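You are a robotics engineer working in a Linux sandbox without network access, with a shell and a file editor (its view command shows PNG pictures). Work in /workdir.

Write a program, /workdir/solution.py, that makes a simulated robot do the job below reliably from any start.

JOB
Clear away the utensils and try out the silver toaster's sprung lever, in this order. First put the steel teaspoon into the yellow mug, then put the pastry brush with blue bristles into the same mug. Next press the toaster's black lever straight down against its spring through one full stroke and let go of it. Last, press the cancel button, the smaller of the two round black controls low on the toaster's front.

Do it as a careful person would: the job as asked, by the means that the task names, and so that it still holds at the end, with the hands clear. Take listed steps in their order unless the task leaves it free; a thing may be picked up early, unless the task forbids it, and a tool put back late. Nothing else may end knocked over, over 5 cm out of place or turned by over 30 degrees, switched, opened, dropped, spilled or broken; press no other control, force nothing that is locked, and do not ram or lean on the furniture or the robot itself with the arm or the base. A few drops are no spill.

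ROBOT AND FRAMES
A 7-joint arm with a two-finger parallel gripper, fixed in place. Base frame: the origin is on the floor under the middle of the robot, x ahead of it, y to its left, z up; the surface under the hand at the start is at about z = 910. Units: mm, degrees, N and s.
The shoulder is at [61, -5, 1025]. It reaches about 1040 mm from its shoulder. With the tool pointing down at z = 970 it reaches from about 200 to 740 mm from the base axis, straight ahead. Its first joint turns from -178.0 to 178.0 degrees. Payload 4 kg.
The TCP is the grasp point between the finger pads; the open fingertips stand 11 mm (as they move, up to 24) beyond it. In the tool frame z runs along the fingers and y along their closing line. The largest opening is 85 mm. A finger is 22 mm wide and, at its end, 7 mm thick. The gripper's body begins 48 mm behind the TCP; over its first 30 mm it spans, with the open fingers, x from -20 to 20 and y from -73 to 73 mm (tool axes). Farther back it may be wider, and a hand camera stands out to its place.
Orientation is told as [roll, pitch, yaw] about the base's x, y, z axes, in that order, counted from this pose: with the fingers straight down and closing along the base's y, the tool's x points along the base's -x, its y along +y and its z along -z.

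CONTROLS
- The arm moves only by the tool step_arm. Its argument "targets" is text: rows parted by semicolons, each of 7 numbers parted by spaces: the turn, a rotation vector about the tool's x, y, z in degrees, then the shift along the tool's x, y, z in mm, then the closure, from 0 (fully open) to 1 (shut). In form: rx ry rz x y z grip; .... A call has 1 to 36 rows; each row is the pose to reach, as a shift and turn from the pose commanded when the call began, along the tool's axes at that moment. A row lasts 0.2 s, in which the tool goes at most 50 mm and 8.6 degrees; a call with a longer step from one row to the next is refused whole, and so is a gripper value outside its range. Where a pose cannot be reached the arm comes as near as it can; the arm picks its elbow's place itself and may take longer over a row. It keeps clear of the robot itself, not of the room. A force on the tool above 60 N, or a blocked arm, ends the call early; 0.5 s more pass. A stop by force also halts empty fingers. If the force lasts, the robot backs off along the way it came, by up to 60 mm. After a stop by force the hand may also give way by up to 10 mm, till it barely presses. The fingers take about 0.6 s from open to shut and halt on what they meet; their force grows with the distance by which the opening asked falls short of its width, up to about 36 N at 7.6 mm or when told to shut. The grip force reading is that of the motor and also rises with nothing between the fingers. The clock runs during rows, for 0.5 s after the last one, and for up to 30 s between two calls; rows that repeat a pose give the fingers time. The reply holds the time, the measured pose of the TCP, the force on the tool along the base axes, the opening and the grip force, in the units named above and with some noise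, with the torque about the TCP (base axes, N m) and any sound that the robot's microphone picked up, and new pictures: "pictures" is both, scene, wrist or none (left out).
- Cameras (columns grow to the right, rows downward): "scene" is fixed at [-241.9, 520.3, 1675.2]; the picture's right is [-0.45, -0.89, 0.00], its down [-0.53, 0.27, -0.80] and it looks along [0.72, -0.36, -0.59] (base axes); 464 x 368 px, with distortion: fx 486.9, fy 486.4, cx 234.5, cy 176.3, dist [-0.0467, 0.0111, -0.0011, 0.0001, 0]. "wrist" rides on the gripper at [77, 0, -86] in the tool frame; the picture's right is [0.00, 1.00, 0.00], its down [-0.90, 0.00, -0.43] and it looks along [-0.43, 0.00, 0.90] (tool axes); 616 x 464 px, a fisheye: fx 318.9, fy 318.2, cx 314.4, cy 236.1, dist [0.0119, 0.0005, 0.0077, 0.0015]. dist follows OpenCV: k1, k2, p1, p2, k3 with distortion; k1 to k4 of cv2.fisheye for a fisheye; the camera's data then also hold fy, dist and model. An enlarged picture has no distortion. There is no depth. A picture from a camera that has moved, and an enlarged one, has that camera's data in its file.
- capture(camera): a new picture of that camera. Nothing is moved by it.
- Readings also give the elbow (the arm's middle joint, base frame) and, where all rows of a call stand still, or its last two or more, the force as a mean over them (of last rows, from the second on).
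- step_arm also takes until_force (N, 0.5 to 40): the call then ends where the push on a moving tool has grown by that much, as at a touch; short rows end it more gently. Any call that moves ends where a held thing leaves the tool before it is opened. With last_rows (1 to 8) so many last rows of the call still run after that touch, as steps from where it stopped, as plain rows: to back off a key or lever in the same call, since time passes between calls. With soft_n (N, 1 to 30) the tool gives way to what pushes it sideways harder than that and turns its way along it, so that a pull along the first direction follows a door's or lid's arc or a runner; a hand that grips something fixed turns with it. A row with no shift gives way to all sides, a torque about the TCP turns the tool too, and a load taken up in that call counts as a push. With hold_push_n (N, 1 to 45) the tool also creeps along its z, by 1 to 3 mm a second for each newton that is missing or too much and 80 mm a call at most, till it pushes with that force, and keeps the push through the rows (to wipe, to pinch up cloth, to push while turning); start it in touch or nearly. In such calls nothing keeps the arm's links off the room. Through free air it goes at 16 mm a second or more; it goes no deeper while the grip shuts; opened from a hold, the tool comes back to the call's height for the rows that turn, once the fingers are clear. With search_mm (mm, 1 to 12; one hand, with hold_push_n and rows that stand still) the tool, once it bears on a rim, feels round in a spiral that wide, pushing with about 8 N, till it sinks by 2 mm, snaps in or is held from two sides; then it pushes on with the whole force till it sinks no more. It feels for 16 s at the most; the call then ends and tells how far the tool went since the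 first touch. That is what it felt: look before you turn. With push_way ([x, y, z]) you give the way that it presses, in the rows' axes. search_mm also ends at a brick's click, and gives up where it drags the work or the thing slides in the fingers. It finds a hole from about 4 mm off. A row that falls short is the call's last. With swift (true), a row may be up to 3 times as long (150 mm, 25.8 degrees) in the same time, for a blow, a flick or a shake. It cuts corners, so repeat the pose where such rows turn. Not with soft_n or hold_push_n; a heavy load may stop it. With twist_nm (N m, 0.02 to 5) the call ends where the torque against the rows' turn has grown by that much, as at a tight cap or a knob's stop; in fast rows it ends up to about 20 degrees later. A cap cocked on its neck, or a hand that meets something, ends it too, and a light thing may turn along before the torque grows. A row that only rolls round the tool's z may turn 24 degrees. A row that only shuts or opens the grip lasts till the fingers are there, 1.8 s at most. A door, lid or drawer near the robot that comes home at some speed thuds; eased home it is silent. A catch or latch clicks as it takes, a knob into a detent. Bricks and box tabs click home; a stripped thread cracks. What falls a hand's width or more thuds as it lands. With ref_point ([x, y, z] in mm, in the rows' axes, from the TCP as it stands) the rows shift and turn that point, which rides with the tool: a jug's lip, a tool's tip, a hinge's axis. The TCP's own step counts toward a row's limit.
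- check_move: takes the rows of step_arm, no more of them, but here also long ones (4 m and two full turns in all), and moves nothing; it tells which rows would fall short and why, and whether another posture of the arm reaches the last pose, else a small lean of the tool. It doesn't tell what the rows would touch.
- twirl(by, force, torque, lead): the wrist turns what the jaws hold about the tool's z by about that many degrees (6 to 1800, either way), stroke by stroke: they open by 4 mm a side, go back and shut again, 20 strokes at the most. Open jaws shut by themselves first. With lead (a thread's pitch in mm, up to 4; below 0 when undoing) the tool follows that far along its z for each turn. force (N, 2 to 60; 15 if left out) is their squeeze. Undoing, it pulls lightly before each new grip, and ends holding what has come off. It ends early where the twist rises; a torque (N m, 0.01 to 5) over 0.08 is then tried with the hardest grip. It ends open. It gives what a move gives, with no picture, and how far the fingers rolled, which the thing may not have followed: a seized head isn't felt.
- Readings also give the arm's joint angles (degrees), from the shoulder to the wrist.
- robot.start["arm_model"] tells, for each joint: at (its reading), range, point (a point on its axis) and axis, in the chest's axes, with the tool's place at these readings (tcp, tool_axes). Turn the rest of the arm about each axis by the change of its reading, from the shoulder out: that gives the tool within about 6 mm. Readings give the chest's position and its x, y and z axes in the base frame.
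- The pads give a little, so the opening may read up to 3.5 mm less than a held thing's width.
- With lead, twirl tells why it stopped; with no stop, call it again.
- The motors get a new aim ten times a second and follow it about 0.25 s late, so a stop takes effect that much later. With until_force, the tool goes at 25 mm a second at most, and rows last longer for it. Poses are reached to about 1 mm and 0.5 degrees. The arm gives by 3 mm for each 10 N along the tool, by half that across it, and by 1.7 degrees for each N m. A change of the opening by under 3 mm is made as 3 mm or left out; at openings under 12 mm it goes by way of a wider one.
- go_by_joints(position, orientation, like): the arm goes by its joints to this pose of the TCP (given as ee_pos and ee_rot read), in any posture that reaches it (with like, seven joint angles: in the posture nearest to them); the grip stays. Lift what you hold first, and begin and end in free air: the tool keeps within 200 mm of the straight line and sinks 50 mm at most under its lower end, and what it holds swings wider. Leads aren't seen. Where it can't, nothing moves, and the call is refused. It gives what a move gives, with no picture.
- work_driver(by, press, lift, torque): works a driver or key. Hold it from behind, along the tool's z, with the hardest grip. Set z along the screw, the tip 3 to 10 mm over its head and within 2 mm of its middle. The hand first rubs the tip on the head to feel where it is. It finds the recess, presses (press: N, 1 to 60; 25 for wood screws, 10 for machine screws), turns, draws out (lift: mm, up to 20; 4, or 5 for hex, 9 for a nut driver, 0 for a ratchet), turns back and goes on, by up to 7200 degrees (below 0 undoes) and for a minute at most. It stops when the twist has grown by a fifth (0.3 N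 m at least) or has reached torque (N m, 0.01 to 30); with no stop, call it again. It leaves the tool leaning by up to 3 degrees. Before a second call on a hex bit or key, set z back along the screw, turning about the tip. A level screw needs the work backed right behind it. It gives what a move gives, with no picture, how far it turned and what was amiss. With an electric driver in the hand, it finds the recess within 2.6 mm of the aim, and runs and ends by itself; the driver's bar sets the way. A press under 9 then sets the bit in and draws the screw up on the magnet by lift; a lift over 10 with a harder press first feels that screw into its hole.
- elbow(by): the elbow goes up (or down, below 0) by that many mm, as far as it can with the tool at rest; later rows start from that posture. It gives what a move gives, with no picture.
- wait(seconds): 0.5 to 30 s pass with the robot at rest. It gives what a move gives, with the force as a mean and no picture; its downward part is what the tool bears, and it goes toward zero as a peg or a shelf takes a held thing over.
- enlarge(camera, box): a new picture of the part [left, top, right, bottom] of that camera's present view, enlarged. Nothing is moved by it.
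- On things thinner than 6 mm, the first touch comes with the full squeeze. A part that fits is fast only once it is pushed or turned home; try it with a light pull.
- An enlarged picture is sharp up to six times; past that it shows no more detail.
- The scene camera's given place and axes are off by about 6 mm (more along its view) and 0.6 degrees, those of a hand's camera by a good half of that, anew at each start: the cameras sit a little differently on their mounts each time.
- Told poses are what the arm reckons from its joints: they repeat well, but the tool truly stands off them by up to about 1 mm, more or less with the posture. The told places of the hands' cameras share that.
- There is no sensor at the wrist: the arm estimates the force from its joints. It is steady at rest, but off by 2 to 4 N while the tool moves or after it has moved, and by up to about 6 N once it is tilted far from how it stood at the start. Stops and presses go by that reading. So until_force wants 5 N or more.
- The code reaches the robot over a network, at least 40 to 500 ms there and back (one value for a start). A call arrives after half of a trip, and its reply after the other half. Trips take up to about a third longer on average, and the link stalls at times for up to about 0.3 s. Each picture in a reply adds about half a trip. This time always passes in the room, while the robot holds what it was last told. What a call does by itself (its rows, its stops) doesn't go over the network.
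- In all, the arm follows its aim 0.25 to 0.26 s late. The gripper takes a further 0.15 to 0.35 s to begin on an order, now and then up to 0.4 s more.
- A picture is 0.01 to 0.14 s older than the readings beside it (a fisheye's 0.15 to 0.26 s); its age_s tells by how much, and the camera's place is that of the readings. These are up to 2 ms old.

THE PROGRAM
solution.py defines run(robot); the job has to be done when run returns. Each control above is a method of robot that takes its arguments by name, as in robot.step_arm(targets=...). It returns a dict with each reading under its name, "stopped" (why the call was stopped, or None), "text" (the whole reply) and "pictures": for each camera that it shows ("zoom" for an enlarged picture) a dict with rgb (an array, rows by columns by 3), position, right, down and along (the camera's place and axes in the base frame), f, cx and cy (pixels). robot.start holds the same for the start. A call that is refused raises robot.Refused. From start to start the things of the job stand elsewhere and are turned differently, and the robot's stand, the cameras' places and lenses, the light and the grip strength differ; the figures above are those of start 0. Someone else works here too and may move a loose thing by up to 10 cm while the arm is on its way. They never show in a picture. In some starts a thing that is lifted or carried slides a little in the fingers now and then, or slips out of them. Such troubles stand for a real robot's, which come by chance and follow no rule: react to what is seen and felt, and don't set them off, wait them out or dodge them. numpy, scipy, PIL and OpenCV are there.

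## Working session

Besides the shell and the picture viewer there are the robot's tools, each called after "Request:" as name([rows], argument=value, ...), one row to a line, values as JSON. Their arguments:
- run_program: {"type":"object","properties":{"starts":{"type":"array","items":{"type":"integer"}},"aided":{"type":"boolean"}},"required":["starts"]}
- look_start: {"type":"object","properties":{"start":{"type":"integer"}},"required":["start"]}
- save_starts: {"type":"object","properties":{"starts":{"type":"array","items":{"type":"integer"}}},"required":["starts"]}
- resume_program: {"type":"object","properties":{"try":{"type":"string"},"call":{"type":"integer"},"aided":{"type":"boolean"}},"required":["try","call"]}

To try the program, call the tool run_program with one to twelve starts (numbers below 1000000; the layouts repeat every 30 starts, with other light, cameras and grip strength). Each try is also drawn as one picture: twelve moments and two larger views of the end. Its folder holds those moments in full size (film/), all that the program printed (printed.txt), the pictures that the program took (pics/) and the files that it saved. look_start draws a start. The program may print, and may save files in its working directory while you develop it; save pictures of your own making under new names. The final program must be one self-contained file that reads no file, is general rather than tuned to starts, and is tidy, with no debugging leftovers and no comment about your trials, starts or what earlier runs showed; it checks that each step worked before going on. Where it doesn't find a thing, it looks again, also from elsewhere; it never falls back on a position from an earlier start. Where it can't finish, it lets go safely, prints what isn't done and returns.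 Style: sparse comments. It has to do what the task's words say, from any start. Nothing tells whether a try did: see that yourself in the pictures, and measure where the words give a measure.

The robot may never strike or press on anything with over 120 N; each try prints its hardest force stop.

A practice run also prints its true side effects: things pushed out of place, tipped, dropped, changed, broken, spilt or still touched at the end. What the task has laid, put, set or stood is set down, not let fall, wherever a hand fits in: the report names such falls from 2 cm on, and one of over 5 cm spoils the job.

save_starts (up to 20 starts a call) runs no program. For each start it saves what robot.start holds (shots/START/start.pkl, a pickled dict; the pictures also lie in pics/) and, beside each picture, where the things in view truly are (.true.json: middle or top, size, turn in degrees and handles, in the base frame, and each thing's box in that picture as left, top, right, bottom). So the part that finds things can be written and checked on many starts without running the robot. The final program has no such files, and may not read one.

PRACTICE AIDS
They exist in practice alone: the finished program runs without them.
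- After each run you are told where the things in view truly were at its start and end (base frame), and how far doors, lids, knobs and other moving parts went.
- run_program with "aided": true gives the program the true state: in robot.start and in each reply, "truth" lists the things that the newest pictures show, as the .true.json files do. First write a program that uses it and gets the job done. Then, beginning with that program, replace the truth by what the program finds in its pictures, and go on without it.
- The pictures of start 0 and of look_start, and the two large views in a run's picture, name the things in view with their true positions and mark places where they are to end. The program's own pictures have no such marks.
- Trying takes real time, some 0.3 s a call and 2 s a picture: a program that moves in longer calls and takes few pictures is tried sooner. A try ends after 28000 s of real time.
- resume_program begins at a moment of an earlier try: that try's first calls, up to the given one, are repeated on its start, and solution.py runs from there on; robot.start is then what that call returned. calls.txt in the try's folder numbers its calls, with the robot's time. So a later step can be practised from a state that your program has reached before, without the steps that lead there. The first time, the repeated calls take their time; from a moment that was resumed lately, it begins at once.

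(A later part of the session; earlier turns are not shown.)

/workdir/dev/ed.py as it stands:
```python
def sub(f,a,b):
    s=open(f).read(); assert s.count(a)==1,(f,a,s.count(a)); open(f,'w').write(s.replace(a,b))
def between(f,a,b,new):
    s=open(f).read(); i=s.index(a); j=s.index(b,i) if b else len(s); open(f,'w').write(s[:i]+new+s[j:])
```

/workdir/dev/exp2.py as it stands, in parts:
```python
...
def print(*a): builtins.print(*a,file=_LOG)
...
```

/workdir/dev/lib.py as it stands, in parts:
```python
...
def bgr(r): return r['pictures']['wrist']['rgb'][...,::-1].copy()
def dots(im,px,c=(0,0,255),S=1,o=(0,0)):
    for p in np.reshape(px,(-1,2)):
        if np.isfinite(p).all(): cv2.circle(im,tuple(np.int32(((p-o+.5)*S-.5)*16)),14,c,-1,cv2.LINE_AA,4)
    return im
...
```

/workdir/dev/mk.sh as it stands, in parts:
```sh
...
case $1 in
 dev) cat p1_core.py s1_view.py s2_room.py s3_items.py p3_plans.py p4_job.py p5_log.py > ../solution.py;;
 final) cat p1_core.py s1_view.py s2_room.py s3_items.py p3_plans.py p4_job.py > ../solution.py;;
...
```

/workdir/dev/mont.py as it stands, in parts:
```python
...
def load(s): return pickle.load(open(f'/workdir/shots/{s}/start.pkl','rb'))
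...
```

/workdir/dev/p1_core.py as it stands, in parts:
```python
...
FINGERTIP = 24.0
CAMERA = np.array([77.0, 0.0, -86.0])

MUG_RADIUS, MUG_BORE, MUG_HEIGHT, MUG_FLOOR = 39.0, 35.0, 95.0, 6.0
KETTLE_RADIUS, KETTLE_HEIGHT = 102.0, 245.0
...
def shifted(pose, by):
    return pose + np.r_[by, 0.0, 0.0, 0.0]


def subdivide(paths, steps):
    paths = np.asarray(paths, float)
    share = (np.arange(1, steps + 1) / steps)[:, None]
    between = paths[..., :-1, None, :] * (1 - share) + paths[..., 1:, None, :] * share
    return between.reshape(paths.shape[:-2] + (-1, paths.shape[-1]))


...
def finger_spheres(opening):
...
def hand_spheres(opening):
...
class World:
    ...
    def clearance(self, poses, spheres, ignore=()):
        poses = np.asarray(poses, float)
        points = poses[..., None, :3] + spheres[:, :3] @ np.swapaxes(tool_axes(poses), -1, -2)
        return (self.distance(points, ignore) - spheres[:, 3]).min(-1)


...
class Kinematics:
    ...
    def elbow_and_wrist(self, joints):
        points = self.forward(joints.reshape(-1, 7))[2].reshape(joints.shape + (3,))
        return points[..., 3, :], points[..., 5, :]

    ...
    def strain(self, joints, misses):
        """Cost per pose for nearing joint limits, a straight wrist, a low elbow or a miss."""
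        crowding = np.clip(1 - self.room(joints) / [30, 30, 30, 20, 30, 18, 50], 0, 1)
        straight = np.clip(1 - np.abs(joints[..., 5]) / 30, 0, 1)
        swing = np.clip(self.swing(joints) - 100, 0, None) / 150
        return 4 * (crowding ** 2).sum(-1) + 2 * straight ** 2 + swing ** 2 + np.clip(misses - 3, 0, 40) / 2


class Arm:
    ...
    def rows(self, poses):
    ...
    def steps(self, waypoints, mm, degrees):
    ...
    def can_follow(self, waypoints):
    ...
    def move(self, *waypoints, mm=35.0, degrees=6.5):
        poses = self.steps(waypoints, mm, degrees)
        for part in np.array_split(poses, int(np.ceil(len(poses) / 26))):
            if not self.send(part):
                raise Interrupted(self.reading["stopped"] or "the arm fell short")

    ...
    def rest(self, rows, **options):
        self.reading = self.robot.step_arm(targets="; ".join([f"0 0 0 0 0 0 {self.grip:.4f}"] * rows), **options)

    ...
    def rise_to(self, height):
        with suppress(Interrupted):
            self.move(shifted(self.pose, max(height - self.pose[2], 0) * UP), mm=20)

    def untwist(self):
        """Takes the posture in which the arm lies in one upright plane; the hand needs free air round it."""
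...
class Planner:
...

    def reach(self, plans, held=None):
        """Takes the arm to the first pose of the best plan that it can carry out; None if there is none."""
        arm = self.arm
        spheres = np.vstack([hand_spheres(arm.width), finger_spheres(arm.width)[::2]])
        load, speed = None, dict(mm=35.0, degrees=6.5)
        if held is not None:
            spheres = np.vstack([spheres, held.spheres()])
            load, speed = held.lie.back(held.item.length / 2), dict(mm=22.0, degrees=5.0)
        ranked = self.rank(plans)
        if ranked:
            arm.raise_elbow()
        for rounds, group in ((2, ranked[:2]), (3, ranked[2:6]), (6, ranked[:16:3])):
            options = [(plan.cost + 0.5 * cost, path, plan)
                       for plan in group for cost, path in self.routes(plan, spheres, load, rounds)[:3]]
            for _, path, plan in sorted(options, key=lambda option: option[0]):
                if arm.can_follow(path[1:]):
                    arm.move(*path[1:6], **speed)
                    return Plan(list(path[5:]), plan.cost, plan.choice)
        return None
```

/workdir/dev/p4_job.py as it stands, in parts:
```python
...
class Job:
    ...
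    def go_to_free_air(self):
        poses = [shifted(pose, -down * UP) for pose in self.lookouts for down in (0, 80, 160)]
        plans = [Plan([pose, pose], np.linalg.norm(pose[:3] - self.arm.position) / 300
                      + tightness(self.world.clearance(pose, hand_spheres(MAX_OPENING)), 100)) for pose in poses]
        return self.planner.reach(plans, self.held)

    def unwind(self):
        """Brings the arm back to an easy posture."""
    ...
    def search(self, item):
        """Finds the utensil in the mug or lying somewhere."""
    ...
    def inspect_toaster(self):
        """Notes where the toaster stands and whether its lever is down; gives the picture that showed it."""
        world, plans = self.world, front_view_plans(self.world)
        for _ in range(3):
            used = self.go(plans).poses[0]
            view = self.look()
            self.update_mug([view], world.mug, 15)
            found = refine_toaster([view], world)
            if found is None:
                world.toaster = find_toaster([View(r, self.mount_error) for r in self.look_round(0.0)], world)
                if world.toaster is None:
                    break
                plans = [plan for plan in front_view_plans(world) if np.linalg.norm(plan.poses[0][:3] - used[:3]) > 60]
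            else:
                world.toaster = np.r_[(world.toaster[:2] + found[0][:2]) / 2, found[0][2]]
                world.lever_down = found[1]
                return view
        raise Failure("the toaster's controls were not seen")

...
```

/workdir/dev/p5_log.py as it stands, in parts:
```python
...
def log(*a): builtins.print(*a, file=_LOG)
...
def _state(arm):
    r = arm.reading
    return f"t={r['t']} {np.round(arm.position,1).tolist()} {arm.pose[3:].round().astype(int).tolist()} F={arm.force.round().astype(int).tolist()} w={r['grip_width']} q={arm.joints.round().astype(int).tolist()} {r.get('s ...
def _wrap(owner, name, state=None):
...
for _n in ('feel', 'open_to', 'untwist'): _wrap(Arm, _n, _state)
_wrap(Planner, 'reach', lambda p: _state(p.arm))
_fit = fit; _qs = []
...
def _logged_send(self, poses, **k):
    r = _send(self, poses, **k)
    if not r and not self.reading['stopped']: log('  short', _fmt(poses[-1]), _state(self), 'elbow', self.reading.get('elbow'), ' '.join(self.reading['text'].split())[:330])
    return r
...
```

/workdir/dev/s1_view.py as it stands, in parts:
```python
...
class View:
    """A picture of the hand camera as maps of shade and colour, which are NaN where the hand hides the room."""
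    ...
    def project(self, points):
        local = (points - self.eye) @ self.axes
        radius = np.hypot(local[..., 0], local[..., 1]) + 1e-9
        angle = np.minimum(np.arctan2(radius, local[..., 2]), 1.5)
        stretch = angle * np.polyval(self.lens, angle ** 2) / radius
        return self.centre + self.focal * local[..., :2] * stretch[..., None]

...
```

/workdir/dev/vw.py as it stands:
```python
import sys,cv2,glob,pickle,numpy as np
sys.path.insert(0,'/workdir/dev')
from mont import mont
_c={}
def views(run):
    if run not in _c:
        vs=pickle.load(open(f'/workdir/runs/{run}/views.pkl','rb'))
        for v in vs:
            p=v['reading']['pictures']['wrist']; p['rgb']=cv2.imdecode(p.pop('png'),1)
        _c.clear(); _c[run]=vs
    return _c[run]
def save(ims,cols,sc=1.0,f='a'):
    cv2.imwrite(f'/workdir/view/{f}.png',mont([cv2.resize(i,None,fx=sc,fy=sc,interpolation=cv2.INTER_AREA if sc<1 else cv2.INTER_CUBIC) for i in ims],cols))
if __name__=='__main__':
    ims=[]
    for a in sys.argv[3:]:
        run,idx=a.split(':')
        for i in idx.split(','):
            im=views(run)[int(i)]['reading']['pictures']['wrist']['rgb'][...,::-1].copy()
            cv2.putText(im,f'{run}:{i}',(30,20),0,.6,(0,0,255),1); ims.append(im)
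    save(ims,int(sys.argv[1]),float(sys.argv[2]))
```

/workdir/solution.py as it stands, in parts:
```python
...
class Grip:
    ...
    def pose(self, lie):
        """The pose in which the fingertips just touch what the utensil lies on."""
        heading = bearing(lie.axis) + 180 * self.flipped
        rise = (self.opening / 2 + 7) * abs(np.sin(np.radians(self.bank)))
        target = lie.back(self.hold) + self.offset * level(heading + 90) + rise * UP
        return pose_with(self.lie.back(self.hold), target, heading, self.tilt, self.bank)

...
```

Request:
run_program(starts=[5], aided=true)

```text
start 5: the program ran to its end; ended at 263 s after 112 calls; force stops 0; side effects: none; picture: runs/017_start5/film.png
truly, at the start (base frame, mm): teaspoon middle [492.0, 604.0, 917.0], turned 16.0 degrees; mug middle [239.0, 159.0, 957.0], turned 170.0 degrees; pastry brush middle [520.0, 300.0, 1105.0], turned 0.0 degrees; toaster lever middle [521.0, 300.0, 1036.0], slid to -0.0 (shut 0.0, open 76.0); toaster cancel button middle [415.0, 330.0, 948.0], slid to -0.0 (shut 0.0, open 2.0); toaster browning dial middle [412.0, 270.0, 948.0], turned to 100.0 degrees (shut 0.0, open 250.0); toaster middle [552.0, 300.0, 1005.0], turned -90.0 degrees
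truly, at the end (base frame, mm): mug middle [239.0, 159.0, 957.0], turned 170.0 degrees; pastry brush middle [283.0, 149.0, 1010.0], turned 159.0 degrees; toaster lever middle [521.0, 300.0, 1036.0], slid to -0.0 (shut 0.0, open 76.0); toaster cancel button middle [415.0, 330.0, 948.0], slid to -0.0 (shut 0.0, open 2.0); toaster browning dial middle [412.0, 270.0, 948.0], turned to 100.0 degrees (shut 0.0, open 250.0); toaster middle [552.0, 300.0, 1005.0], turned -90.0 degrees
truly, parts that move: toaster lever slides from 0 (shut) to 76 (open) mm: -0 at the start, -0 to 75.7 on the way, -0 at the end; toaster cancel button slides from 0 (shut) to 2 (open) mm: -0 at the start, -0 to 1.7 on the way, -0 at the end; toaster browning dial turns from 0 (shut) to 250 (open) degrees: 100 at the start, 100 to 100 on the way, 100 at the end; kettle lid turns from 0 (shut) to 82 (open) degrees: -0 at the start, -0 to -0 on the way, -0 at the end; kettle switch turns from 0 (shut) to 14 (open) degrees: 0 at the start, 0 to 0 on the way, 0 at the end; egg box lid turns from 0 (shut) to 150 (open) degrees: -0 at the start, -0 to -0 on the way, -0 at the end
```

```bash
cd /workdir; grep -E "short|refused" runs/017_start5/log.txt | cut -c1-520 | awk '!s[substr($0,1,60)]++' | head -9
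```

```text
  short [298.9, 349.0, 1290.0, -180.0, 0.0, -0.1] t=1.0 [298.5, 348.7, 1257.5] [-180, 0, 0] F=[0, 1, 0] w=85.0 q=[56, 20, 1, 42, 0, 117, 125]   elbow [144.0, 115.1, 1421.0] t: 1.0 ee_pos: [298.5, 348.7, 1257.5] ee_rot: [0.3, -0.2, 0.0] contact_force: [0.2, 1.3, -0.1] torque: [-0.11, -0.02, 0.08] grip_width: 85.0 grip_force: 0.0 joint angles: [55.8, 19.8, 0.7, 42.5, -0.3, 117.4, 124.8] elbow: [144.0, 115.1, 1421.0] out of reach, approached as far as the arm can: row 2 (row 2: joint 6 at its end (1 i
  short [210.1, 171.8, 1078.9, 160.2, -52.1, 0.1] t=113.3 [227.7, 164.9, 1058.2] [160, -52, 0] F=[3, 2, 0] w=24.2 q=[-71, -2, -169, 127, 44, 84, 44]   elbow [38.9, 6.0, 1445.0] t: 113.3 ee_pos: [227.7, 164.9, 1058.2] ee_rot: [-0.1, -52.1, -19.7] contact_force: [3.2, 2.0, -0.5] torque: [-0.33, 0.1, -0.29] grip_width: 24.2 grip_force: 0.1 joint angles: [-71.2, -1.6, -169.4, 127.2, 44.1, 84.4, 43.9] elbow: [38.9, 6.0, 1445.0] out of reach, approached as far as the arm can: row 4 (row 4: the arm would meet
  put_in_mug raised Interrupted the arm fell short
```

```bash
cd /workdir/dev; python - <<'E'
from ed import *
sub('p5_log.py',"' '.join(self.reading['text'].split())[:330])","' '.join(self.reading['text'].split('elbow:')[-1].split())[60:330])")
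E
cat p1_core.py > ../solution.py; cat >> ../solution.py <<'E'

def run(robot):
    arm=Arm(robot)
    print(arm.pose.round(), arm.joints, robot.start.get('elbow'))
    for d in ([0,0,60,0,0,0],[60,0,0,0,0,0],[0,-60,0,0,0,0],[0,60,0,0,0,0],[0,0,0,0,25,0],[0,0,0,-30,0,0],[40,0,100,-40,30,0]):
        print(d, ' '.join(str(robot.check_move(targets=arm.rows(arm.steps([arm.pose+d],30,10)))).split())[:300])
    r=robot.elbow(by=-60); print(r['text'][-300:])
E
sed -n 50,60p ../runs/016_start5/calls.txt | tr '\n' ' '
```

```text
50 117.7 s check_move 51 117.8 s check_move 52 117.9 s check_move 53 118.0 s check_move 54 120.5 s step_arm 55 122.1 s step_arm 56 123.1 s step_arm 57 124.1 s step_arm 58 125.3 s elbow 59 125.8 s check_move 60 125.9 s check_move 
```

Request:
resume_program(try="016_start5", call=49)

```text
start 5: the program ran to its end; ended at 119 s after 8 calls; force stops 0; side effects: none; picture: runs/018_start5/film.png
truly, at the start (base frame, mm): teaspoon middle [492.0, 604.0, 917.0], turned 16.0 degrees; mug middle [239.0, 159.0, 957.0], turned 170.0 degrees; pastry brush middle [520.0, 300.0, 1105.0], turned 0.0 degrees; toaster lever middle [521.0, 300.0, 1036.0], slid to -0.0 (shut 0.0, open 76.0); toaster cancel button middle [415.0, 330.0, 948.0], slid to -0.0 (shut 0.0, open 2.0); toaster browning dial middle [412.0, 270.0, 948.0], turned to 100.0 degrees (shut 0.0, open 250.0); toaster middle [552.0, 300.0, 1005.0], turned -90.0 degrees
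truly, at the end (base frame, mm): teaspoon middle [274.0, 146.0, 980.0], turned 149.0 degrees; mug middle [239.0, 159.0, 957.0], turned 170.0 degrees; pastry brush middle [520.0, 300.0, 1105.0], turned 0.0 degrees; toaster lever middle [521.0, 300.0, 1036.0], slid to -0.0 (shut 0.0, open 76.0); toaster cancel button middle [415.0, 330.0, 948.0], slid to -0.0 (shut 0.0, open 2.0); toaster browning dial middle [412.0, 270.0, 948.0], turned to 100.0 degrees (shut 0.0, open 250.0); toaster middle [552.0, 300.0, 1005.0], turned -90.0 degrees
truly, parts that move: toaster lever slides from 0 (shut) to 76 (open) mm: -0 at the start, -0 to -0 on the way, -0 at the end; toaster cancel button slides from 0 (shut) to 2 (open) mm: -0 at the start, -0 to -0 on the way, -0 at the end; toaster browning dial turns from 0 (shut) to 250 (open) degrees: 100 at the start, 100 to 100 on the way, 100 at the end; kettle lid turns from 0 (shut) to 82 (open) degrees: -0 at the start, -0 to -0 on the way, -0 at the end; kettle switch turns from 0 (shut) to 14 (open) degrees: 0 at the start, 0 to 0 on the way, 0 at the end
[ 228.  174. 1090.  150.  -48.    0.] [ -67.9   -2.7 -158.7  115.8   39.    91.2   49.4] [35.2, 14.0, 1444.9]
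[0, 0, 60, 0, 0, 0] {'stopped': None, 'text': 'every row is in reach', 'every row is in reach': '', 'pictures': {}}
[60, 0, 0, 0, 0, 0] {'stopped': None, 'text': 'every row is in reach', 'every row is in reach': '', 'pictures': {}}
[0, -60, 0, 0, 0, 0] {'stopped': None, 'text': 'every row is in reach', 'every row is in reach': '', 'pictures': {}}
[0, 60, 0, 0, 0, 0] {'stopped': None, 'text': "would fall short: row 1, 2 (row 1: the arm would meet the robot's body; short by 10.0 mm and 0.0 degrees; another posture of the arm reaches the last pose)", 'would fall short': "row 1, 2 (row 1: the arm would meet the robot's body; short by 10.0 mm and 0.0 degrees; anothe
[0, 0, 0, 0, 25, 0] {'stopped': None, 'text': 'every row is in reach', 'every row is in reach': '', 'pictures': {}}
[0, 0, 0, -30, 0, 0] {'stopped': None, 'text': "would fall short: row 3, 4 (row 3: the arm would meet the robot's body; short by 0.0 mm and 3.0 degrees; another posture of the arm reaches the last pose)", 'would fall short': "row 3, 4 (row 3: the arm would meet the robot's body; short by 0.0 mm and 3.0 degrees; another 
[40, 0, 100, -40, 30, 0] {'stopped': None, 'text': 'every row is in reach', 'every row is in reach': '', 'pictures': {}}
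orque: [0.12, 0.07, 0.02]
grip_width: 25.0
grip_force: 0.1
joint angles: [-67.9, -2.7, -158.7, 115.8, 39.0, 91.2, 49.4]
elbow: [35.2, 14.0, 1444.9]
out of reach, approached as far as the arm can: row 1
chest position: [0.1, 0.0, 1024.7]
chest axes: [[1.0, 0.0, 0.0], [0.0, 1.0, 0.0], [0.0, 0.0, 1.0]]
```

```bash
cd /workdir/dev; cat > t14.py <<'E'
from lib import *
ims=[]
for run,idx in (('015_start5',(4,5,6)),('016_start27',(4,5,6))):
  for i in idx:
    r=run_views(run)[i]['reading']; v=View(r); im=bgr(r)
    for xy,c in (((61,-5),(0,255,0)),((-100,250),(0,0,255)),((0,250),(255,0,0))):
        dots(im,v.project(np.array([[*xy,z] for z in range(650,1400,50)],float)),c)
    ims.append(im)
save(ims,3,0.7)
E
python t14.py
```

```text
(no output)
```

View /workdir/view/a.png

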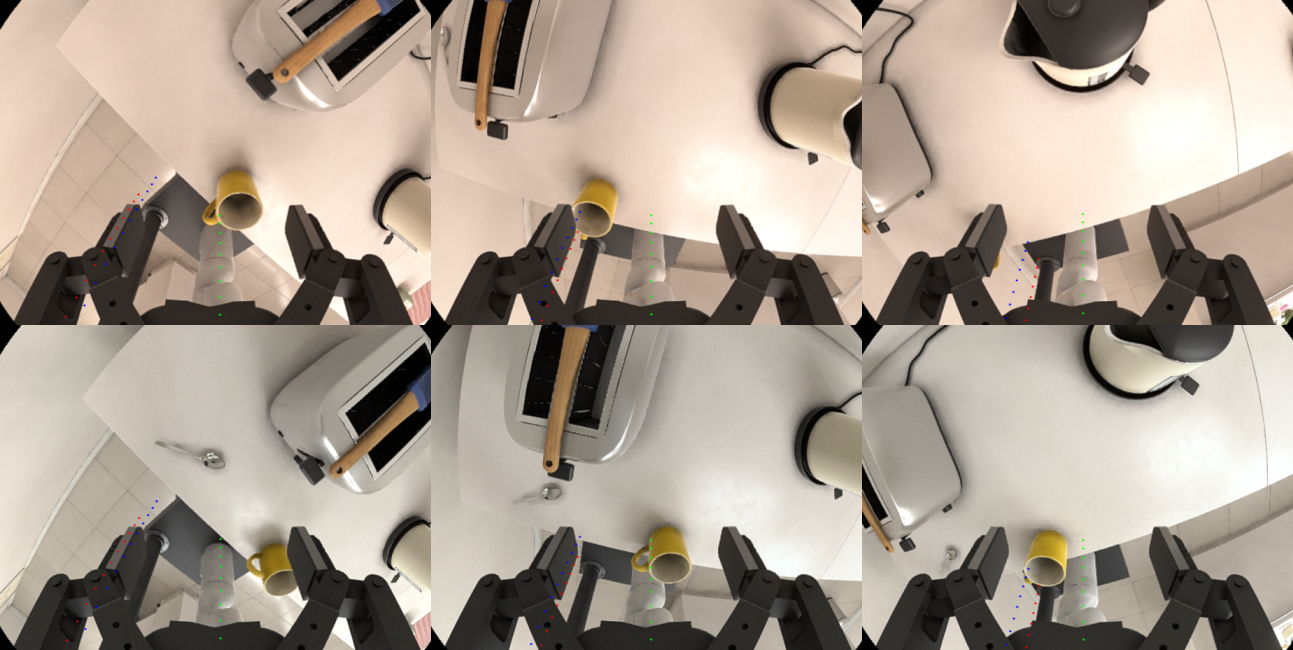

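```bash
cd /workdir/dev; cat p1_core.py > ../solution.py; cat >> ../solution.py <<'E'

import pickle
def run(robot):
    arm=Arm(robot); out=[]
    arm.rise_to(1270); arm.untwist()
    for p in ([380,-330,1350,-38,-55,0],[330,330,1350,35,-55,0]):
        try: arm.move(np.r_[p[:3],p[3],0,0],np.array(p,float))
        except Interrupted as e: print(e, arm.reading['text'][-200:])
        for turn in (0,):
            arm.rest(2,pictures='wrist'); r=dict(arm.reading); out.append(r)
        try: arm.move(np.r_[p[:3],p[3],0,0])
        except Interrupted as e: print(e)
    for p in ([330,-330,1400,150,60,0],[330,100,1450,175,65,0]):
        try: arm.move(np.r_[p[:3],p[3],0,0],np.array(p,float))
        except Interrupted as e: print(e, arm.reading['text'][-200:])
        arm.rest(2,pictures='wrist'); r=dict(arm.reading); out.append(r)
    pickle.dump(out,open('o.pkl','wb'))
E
```

```text
(no output)
```

Request:
run_program(starts=[0], aided=true)

```text
start 0: the program ran to its end; ended at 25 s after 12 calls; force stops 0; side effects: none; picture: runs/019_start0/film.png
truly, at the start (base frame, mm): teaspoon middle [446.0, 427.0, 917.0], turned 135.0 degrees; mug middle [339.0, -28.0, 957.0], turned -1.0 degrees; pastry brush middle [570.0, 250.0, 1105.0], turned 0.0 degrees; toaster lever middle [571.0, 250.0, 1036.0], slid to -0.0 (shut 0.0, open 76.0); toaster cancel button middle [465.0, 280.0, 948.0], slid to -0.0 (shut 0.0, open 2.0); kettle lid middle [608.0, -236.0, 1125.0], turned to -0.0 degrees (shut 0.0, open 82.0); kettle middle [612.0, -263.0, 1024.0], turned -80.0 degrees; kettle switch middle [521.0, -304.0, 948.0], turned to 0.0 degrees (shut 0.0, open 14.0); kettle base middle [607.0, -232.0, 921.0], turned -80.0 degrees; toaster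 browning dial middle [462.0, 220.0, 948.0], turned to 100.0 degrees (shut 0.0, open 250.0)
truly, at the end (base frame, mm): teaspoon middle [446.0, 427.0, 917.0], turned 135.0 degrees; mug middle [339.0, -28.0, 957.0], turned -1.0 degrees; pastry brush middle [570.0, 250.0, 1105.0], turned 0.0 degrees; toaster lever middle [571.0, 250.0, 1036.0], slid to -0.0 (shut 0.0, open 76.0); toaster cancel button middle [465.0, 280.0, 948.0], slid to -0.0 (shut 0.0, open 2.0); kettle lid middle [608.0, -236.0, 1125.0], turned to -0.0 degrees (shut 0.0, open 82.0); kettle middle [612.0, -263.0, 1024.0], turned -80.0 degrees
truly, parts that move: toaster lever slides from 0 (shut) to 76 (open) mm: -0 at the start, -0 to -0 on the way, -0 at the end; toaster cancel button slides from 0 (shut) to 2 (open) mm: -0 at the start, -0 to -0 on the way, -0 at the end; kettle lid turns from 0 (shut) to 82 (open) degrees: -0 at the start, -0 to -0 on the way, -0 at the end; kettle switch turns from 0 (shut) to 14 (open) degrees: 0 at the start, 0 to 0 on the way, 0 at the end; toaster browning dial turns from 0 (shut) to 250 (open) degrees: 100 at the start, 100 to 100 on the way, 100 at the end
the arm fell short oulder); short by 6.0 mm and 1.0 degrees)
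joints allow a turn about the tool's z of: [190.0, -170.0]
chest position: [0.1, -0.0, 1024.9]
chest axes: [[1.0, 0.0, 0.0], [0.0, 1.0, 0.0], [0.0, 0.0, 1.0]]
the arm fell short
the arm fell short ulder); short by 34.0 mm and 4.0 degrees)
joints allow a turn about the tool's z of: [180.0, -170.0]
chest position: [0.1, -0.0, 1024.9]
chest axes: [[1.0, 0.0, 0.0], [0.0, 1.0, 0.0], [0.0, 0.0, 1.0]]
the arm fell short
the arm fell short oulder); short by 9.0 mm and 5.0 degrees)
joints allow a turn about the tool's z of: [180.0, -170.0]
chest position: [0.1, -0.0, 1024.9]
chest axes: [[1.0, 0.0, 0.0], [0.0, 1.0, 0.0], [0.0, 0.0, 1.0]]
the arm fell short oulder); short by 9.0 mm and 5.0 degrees)
joints allow a turn about the tool's z of: [180.0, -170.0]
chest position: [0.1, -0.0, 1024.9]
chest axes: [[1.0, 0.0, 0.0], [0.0, 1.0, 0.0], [0.0, 0.0, 1.0]]
```

```bash
cd /workdir/dev; cat > t14.py <<'E'
from lib import *
ims=[]
for r in pickle.load(open('/workdir/runs/019_start0/o.pkl','rb')):
    v=View(r); im=bgr(r)
    for xy,c in (((61,-5),(0,255,0)),((-110,170),(0,0,255))):
        dots(im,v.project(np.array([[*xy,z] for z in range(700,1801,100)],float)),c)
    ims.append(im)
save(ims,2,1)
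E
python t14.py
```

```text
(no output)
```

View /workdir/view/a.png

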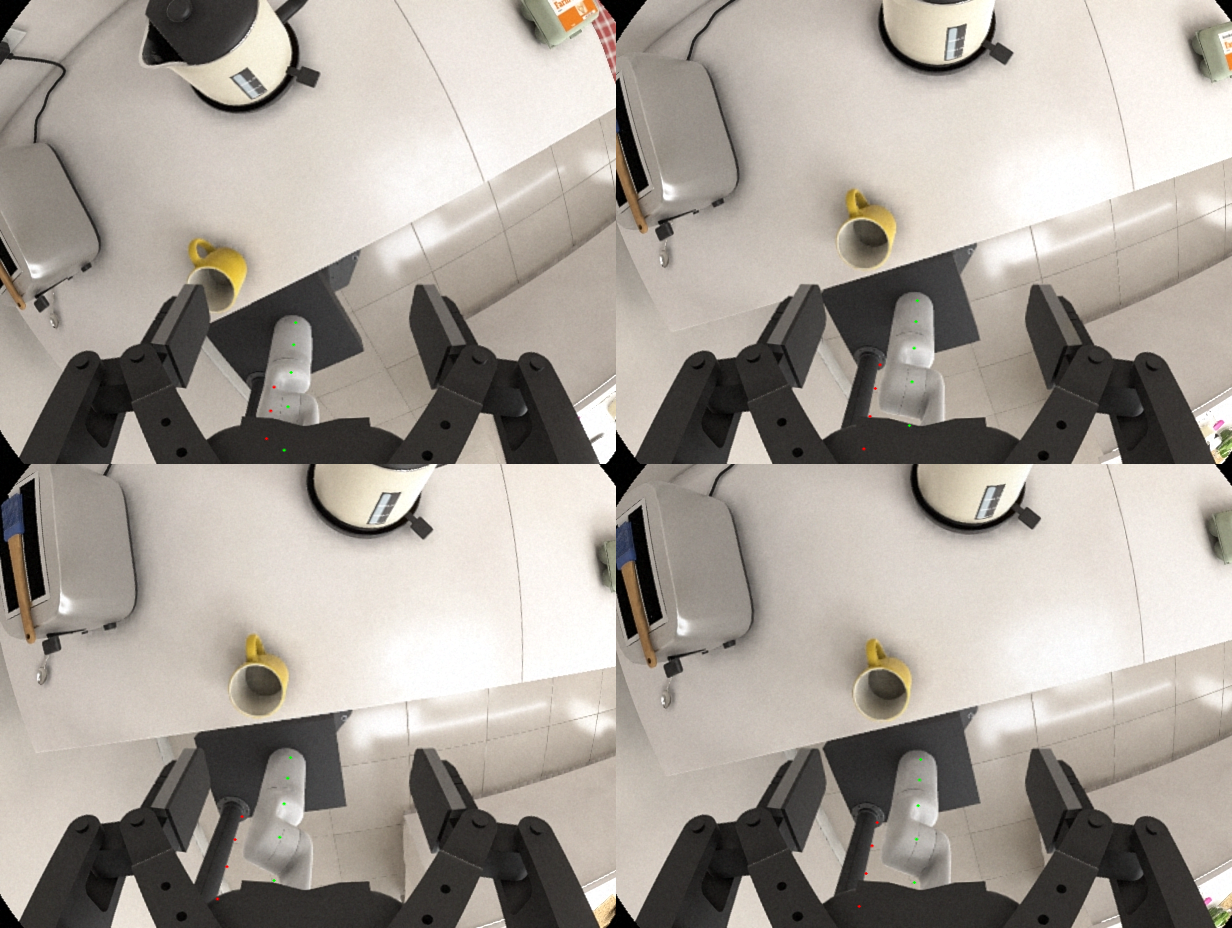

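```bash
cd /workdir/dev; python - <<'E'
from ed import *
sub('p1_core.py','CAMERA = np.array([77.0, 0.0, -86.0])\n','CAMERA = np.array([77.0, 0.0, -86.0])\nMAST = np.array([-95.0, 195.0])\n')
sub('p1_core.py','''        """Cost per pose for nearing joint limits, a straight wrist, a low elbow or a miss."""
''','''        """Cost per pose for nearing joint limits or the robot's mast, a straight wrist, a low elbow or a miss."""
        elbow, wrist = (np.linalg.norm(point[..., :2] - MAST, axis=-1) for point in self.elbow_and_wrist(joints))
        mast = np.clip((240 - elbow) / 50, 0, None) ** 2 + np.clip((310 - wrist) / 70, 0, None) ** 2
''')
sub('p1_core.py','+ swing ** 2 + np.clip(misses','+ swing ** 2 + mast + np.clip(misses')
sub('p1_core.py','''        spheres = np.vstack([hand_spheres(arm.width), finger_spheres(arm.width)[::2]])
        load, speed = None, dict(mm=35.0, degrees=6.5)
        if held is not None:
            spheres = np.vstack([spheres, held.spheres()])
''','''        spheres, load, speed = self.spheres(held), None, dict(mm=35.0, degrees=6.5)
        if held is not None:
''')
sub('p1_core.py','''    def reach(self, plans, held=None):''','''    def spheres(self, held):
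        hand = [hand_spheres(self.arm.width), finger_spheres(self.arm.width)[::2]]
        return np.vstack(hand if held is None else hand + [held.spheres()])

    def edge_out(self, held):
        """A short move up and away from the robot, for when no whole route can be followed."""
        arm, spheres = self.arm, self.spheres(held)
        wanted = min(self.world.clearance(arm.pose, spheres) - 1, 20)
        for ahead, up, upright in product((90, 40, 0), (90, 40), (0.5, 1.0)):
            pose = shifted(arm.pose, (ahead, 0, up)) * [1, 1, 1, 1, upright, upright]
            if self.world.clearance(subdivide([arm.pose, pose], 5), spheres).min() > wanted and arm.can_follow([pose]):
                return arm.move(pose, mm=20, degrees=5)

    def reach(self, plans, held=None):''')
sub('p4_job.py','''        return self.planner.reach(plans, self.held)

    def unwind''','''        for _ in range(3):
            if self.planner.reach(plans, self.held):
                break
            self.planner.edge_out(self.held)

    def unwind''')
sub('p5_log.py',"_wrap(Planner, 'reach', lambda p: _state(p.arm))","_wrap(Planner, 'reach', lambda p: _state(p.arm)); _wrap(Planner, 'edge_out', 'enter')")
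E
cat > t15.py <<'E'
import re,glob,sys,numpy as np,collections
D=collections.defaultdict(list)
for f in sorted(sum([glob.glob(f'/workdir/runs/{a}*/log.txt') for a in sys.argv[1:]],[])):
    tag=tm=None; prev=''
    for l in open(f):
        if l.startswith('  look'):
            tag=l.split()[2]+('/floor' if 'feel' in prev else ''); i=l.split()[1]; m=re.search(r'mug=\[([-\d.]+), ([-\d.]+), [\d.]+\],([-\d.]+)',l)
            if m: a=np.radians(float(m[3])); tm=np.array([float(m[1]),float(m[2])])-18.5*np.array([np.cos(a),np.sin(a)])
        m=re.search(r'find_mug.*-> \(\[([-\d.]+), ([-\d.]+)\].*q=([\d.]+)',l)
        if m and tm is not None: D[tag].append((np.hypot(float(m[1])-tm[0],float(m[2])-tm[1]),float(m[3]),f.split('/')[3]+':'+i))
        prev=l
for k,v in D.items(): print(k,len(v),np.percentile([x[0] for x in v],[50,90]).round(1),'qmin',min(x[1] for x in v),[(round(e),q,n) for e,q,n in sorted(v)[::-1][:4] if e>6])
E
python t15.py 014 015 016; python sim.py 5 27 23 4 | cut -c1-220
```

```text
pick_up 49 [3.2 8.6] qmin 0.27 [(71, 0.27, '014_start0:19'), (40, 0.46, '016_start18:16'), (15, 0.35, '016_start18:17'), (12, 0.37, '016_start26:23')]
put_in_mug 49 [1.3 2.8] qmin 0.39 []
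put_in_mug/floor 46 [1.3 2.3] qmin 0.41 []
look_at 45 [1.8 2.6] qmin 0.81 []
inspect_toaster 34 [2.1 8.3] qmin 0.29 [(9, 0.44, '015_start3:26'), (9, 0.44, '015_start3:29'), (8, 0.46, '015_start3:28'), (8, 0.66, '015_start2:44')]
views_around 15 [2.2 4.5] qmin 0.28 [(8, 0.42, '016_start22:10')]
5 t:0.0 h106 t25 r122 | m:0.5 (280, 0, 55) j7=-31 | p:0.0 h132 t25 r37 | m:0.3 (280, 0, 55) j7=-47 | L:1.3 (-20, -15) | B:1.2 (-15, -48) sw144 8s
27 t:1.5 h106 t17 r121 | m:0.6 (260, 0, -55) j7=-47 | p:0.0 h132 t25 r37 | m:0.8 (250, 0, -55) j7=-150 | L:1.6 (0, -38) | B:1.6 (-30, -48) sw310 8s
23 t:1.3 h106 t17 r159 | m:0.4 (290, 0, 55) j7=-44 | p:0.0 h132 t25 r37 | m:0.4 (280, 0, 55) j7=-51 | L:2.7 (-20, 45) | B:1.6 (-30, -48) sw300 8s
4 t:0.0 h106 t25 r95 | m:0.6 (110, 0, -55) j7=35 | p:0.0 h132 t25 r37 | m:1.3 (120, 0, -55) j7=44 | L:0.4 (0, -15) | B:1.6 (-30, -48) sw163 6s
```

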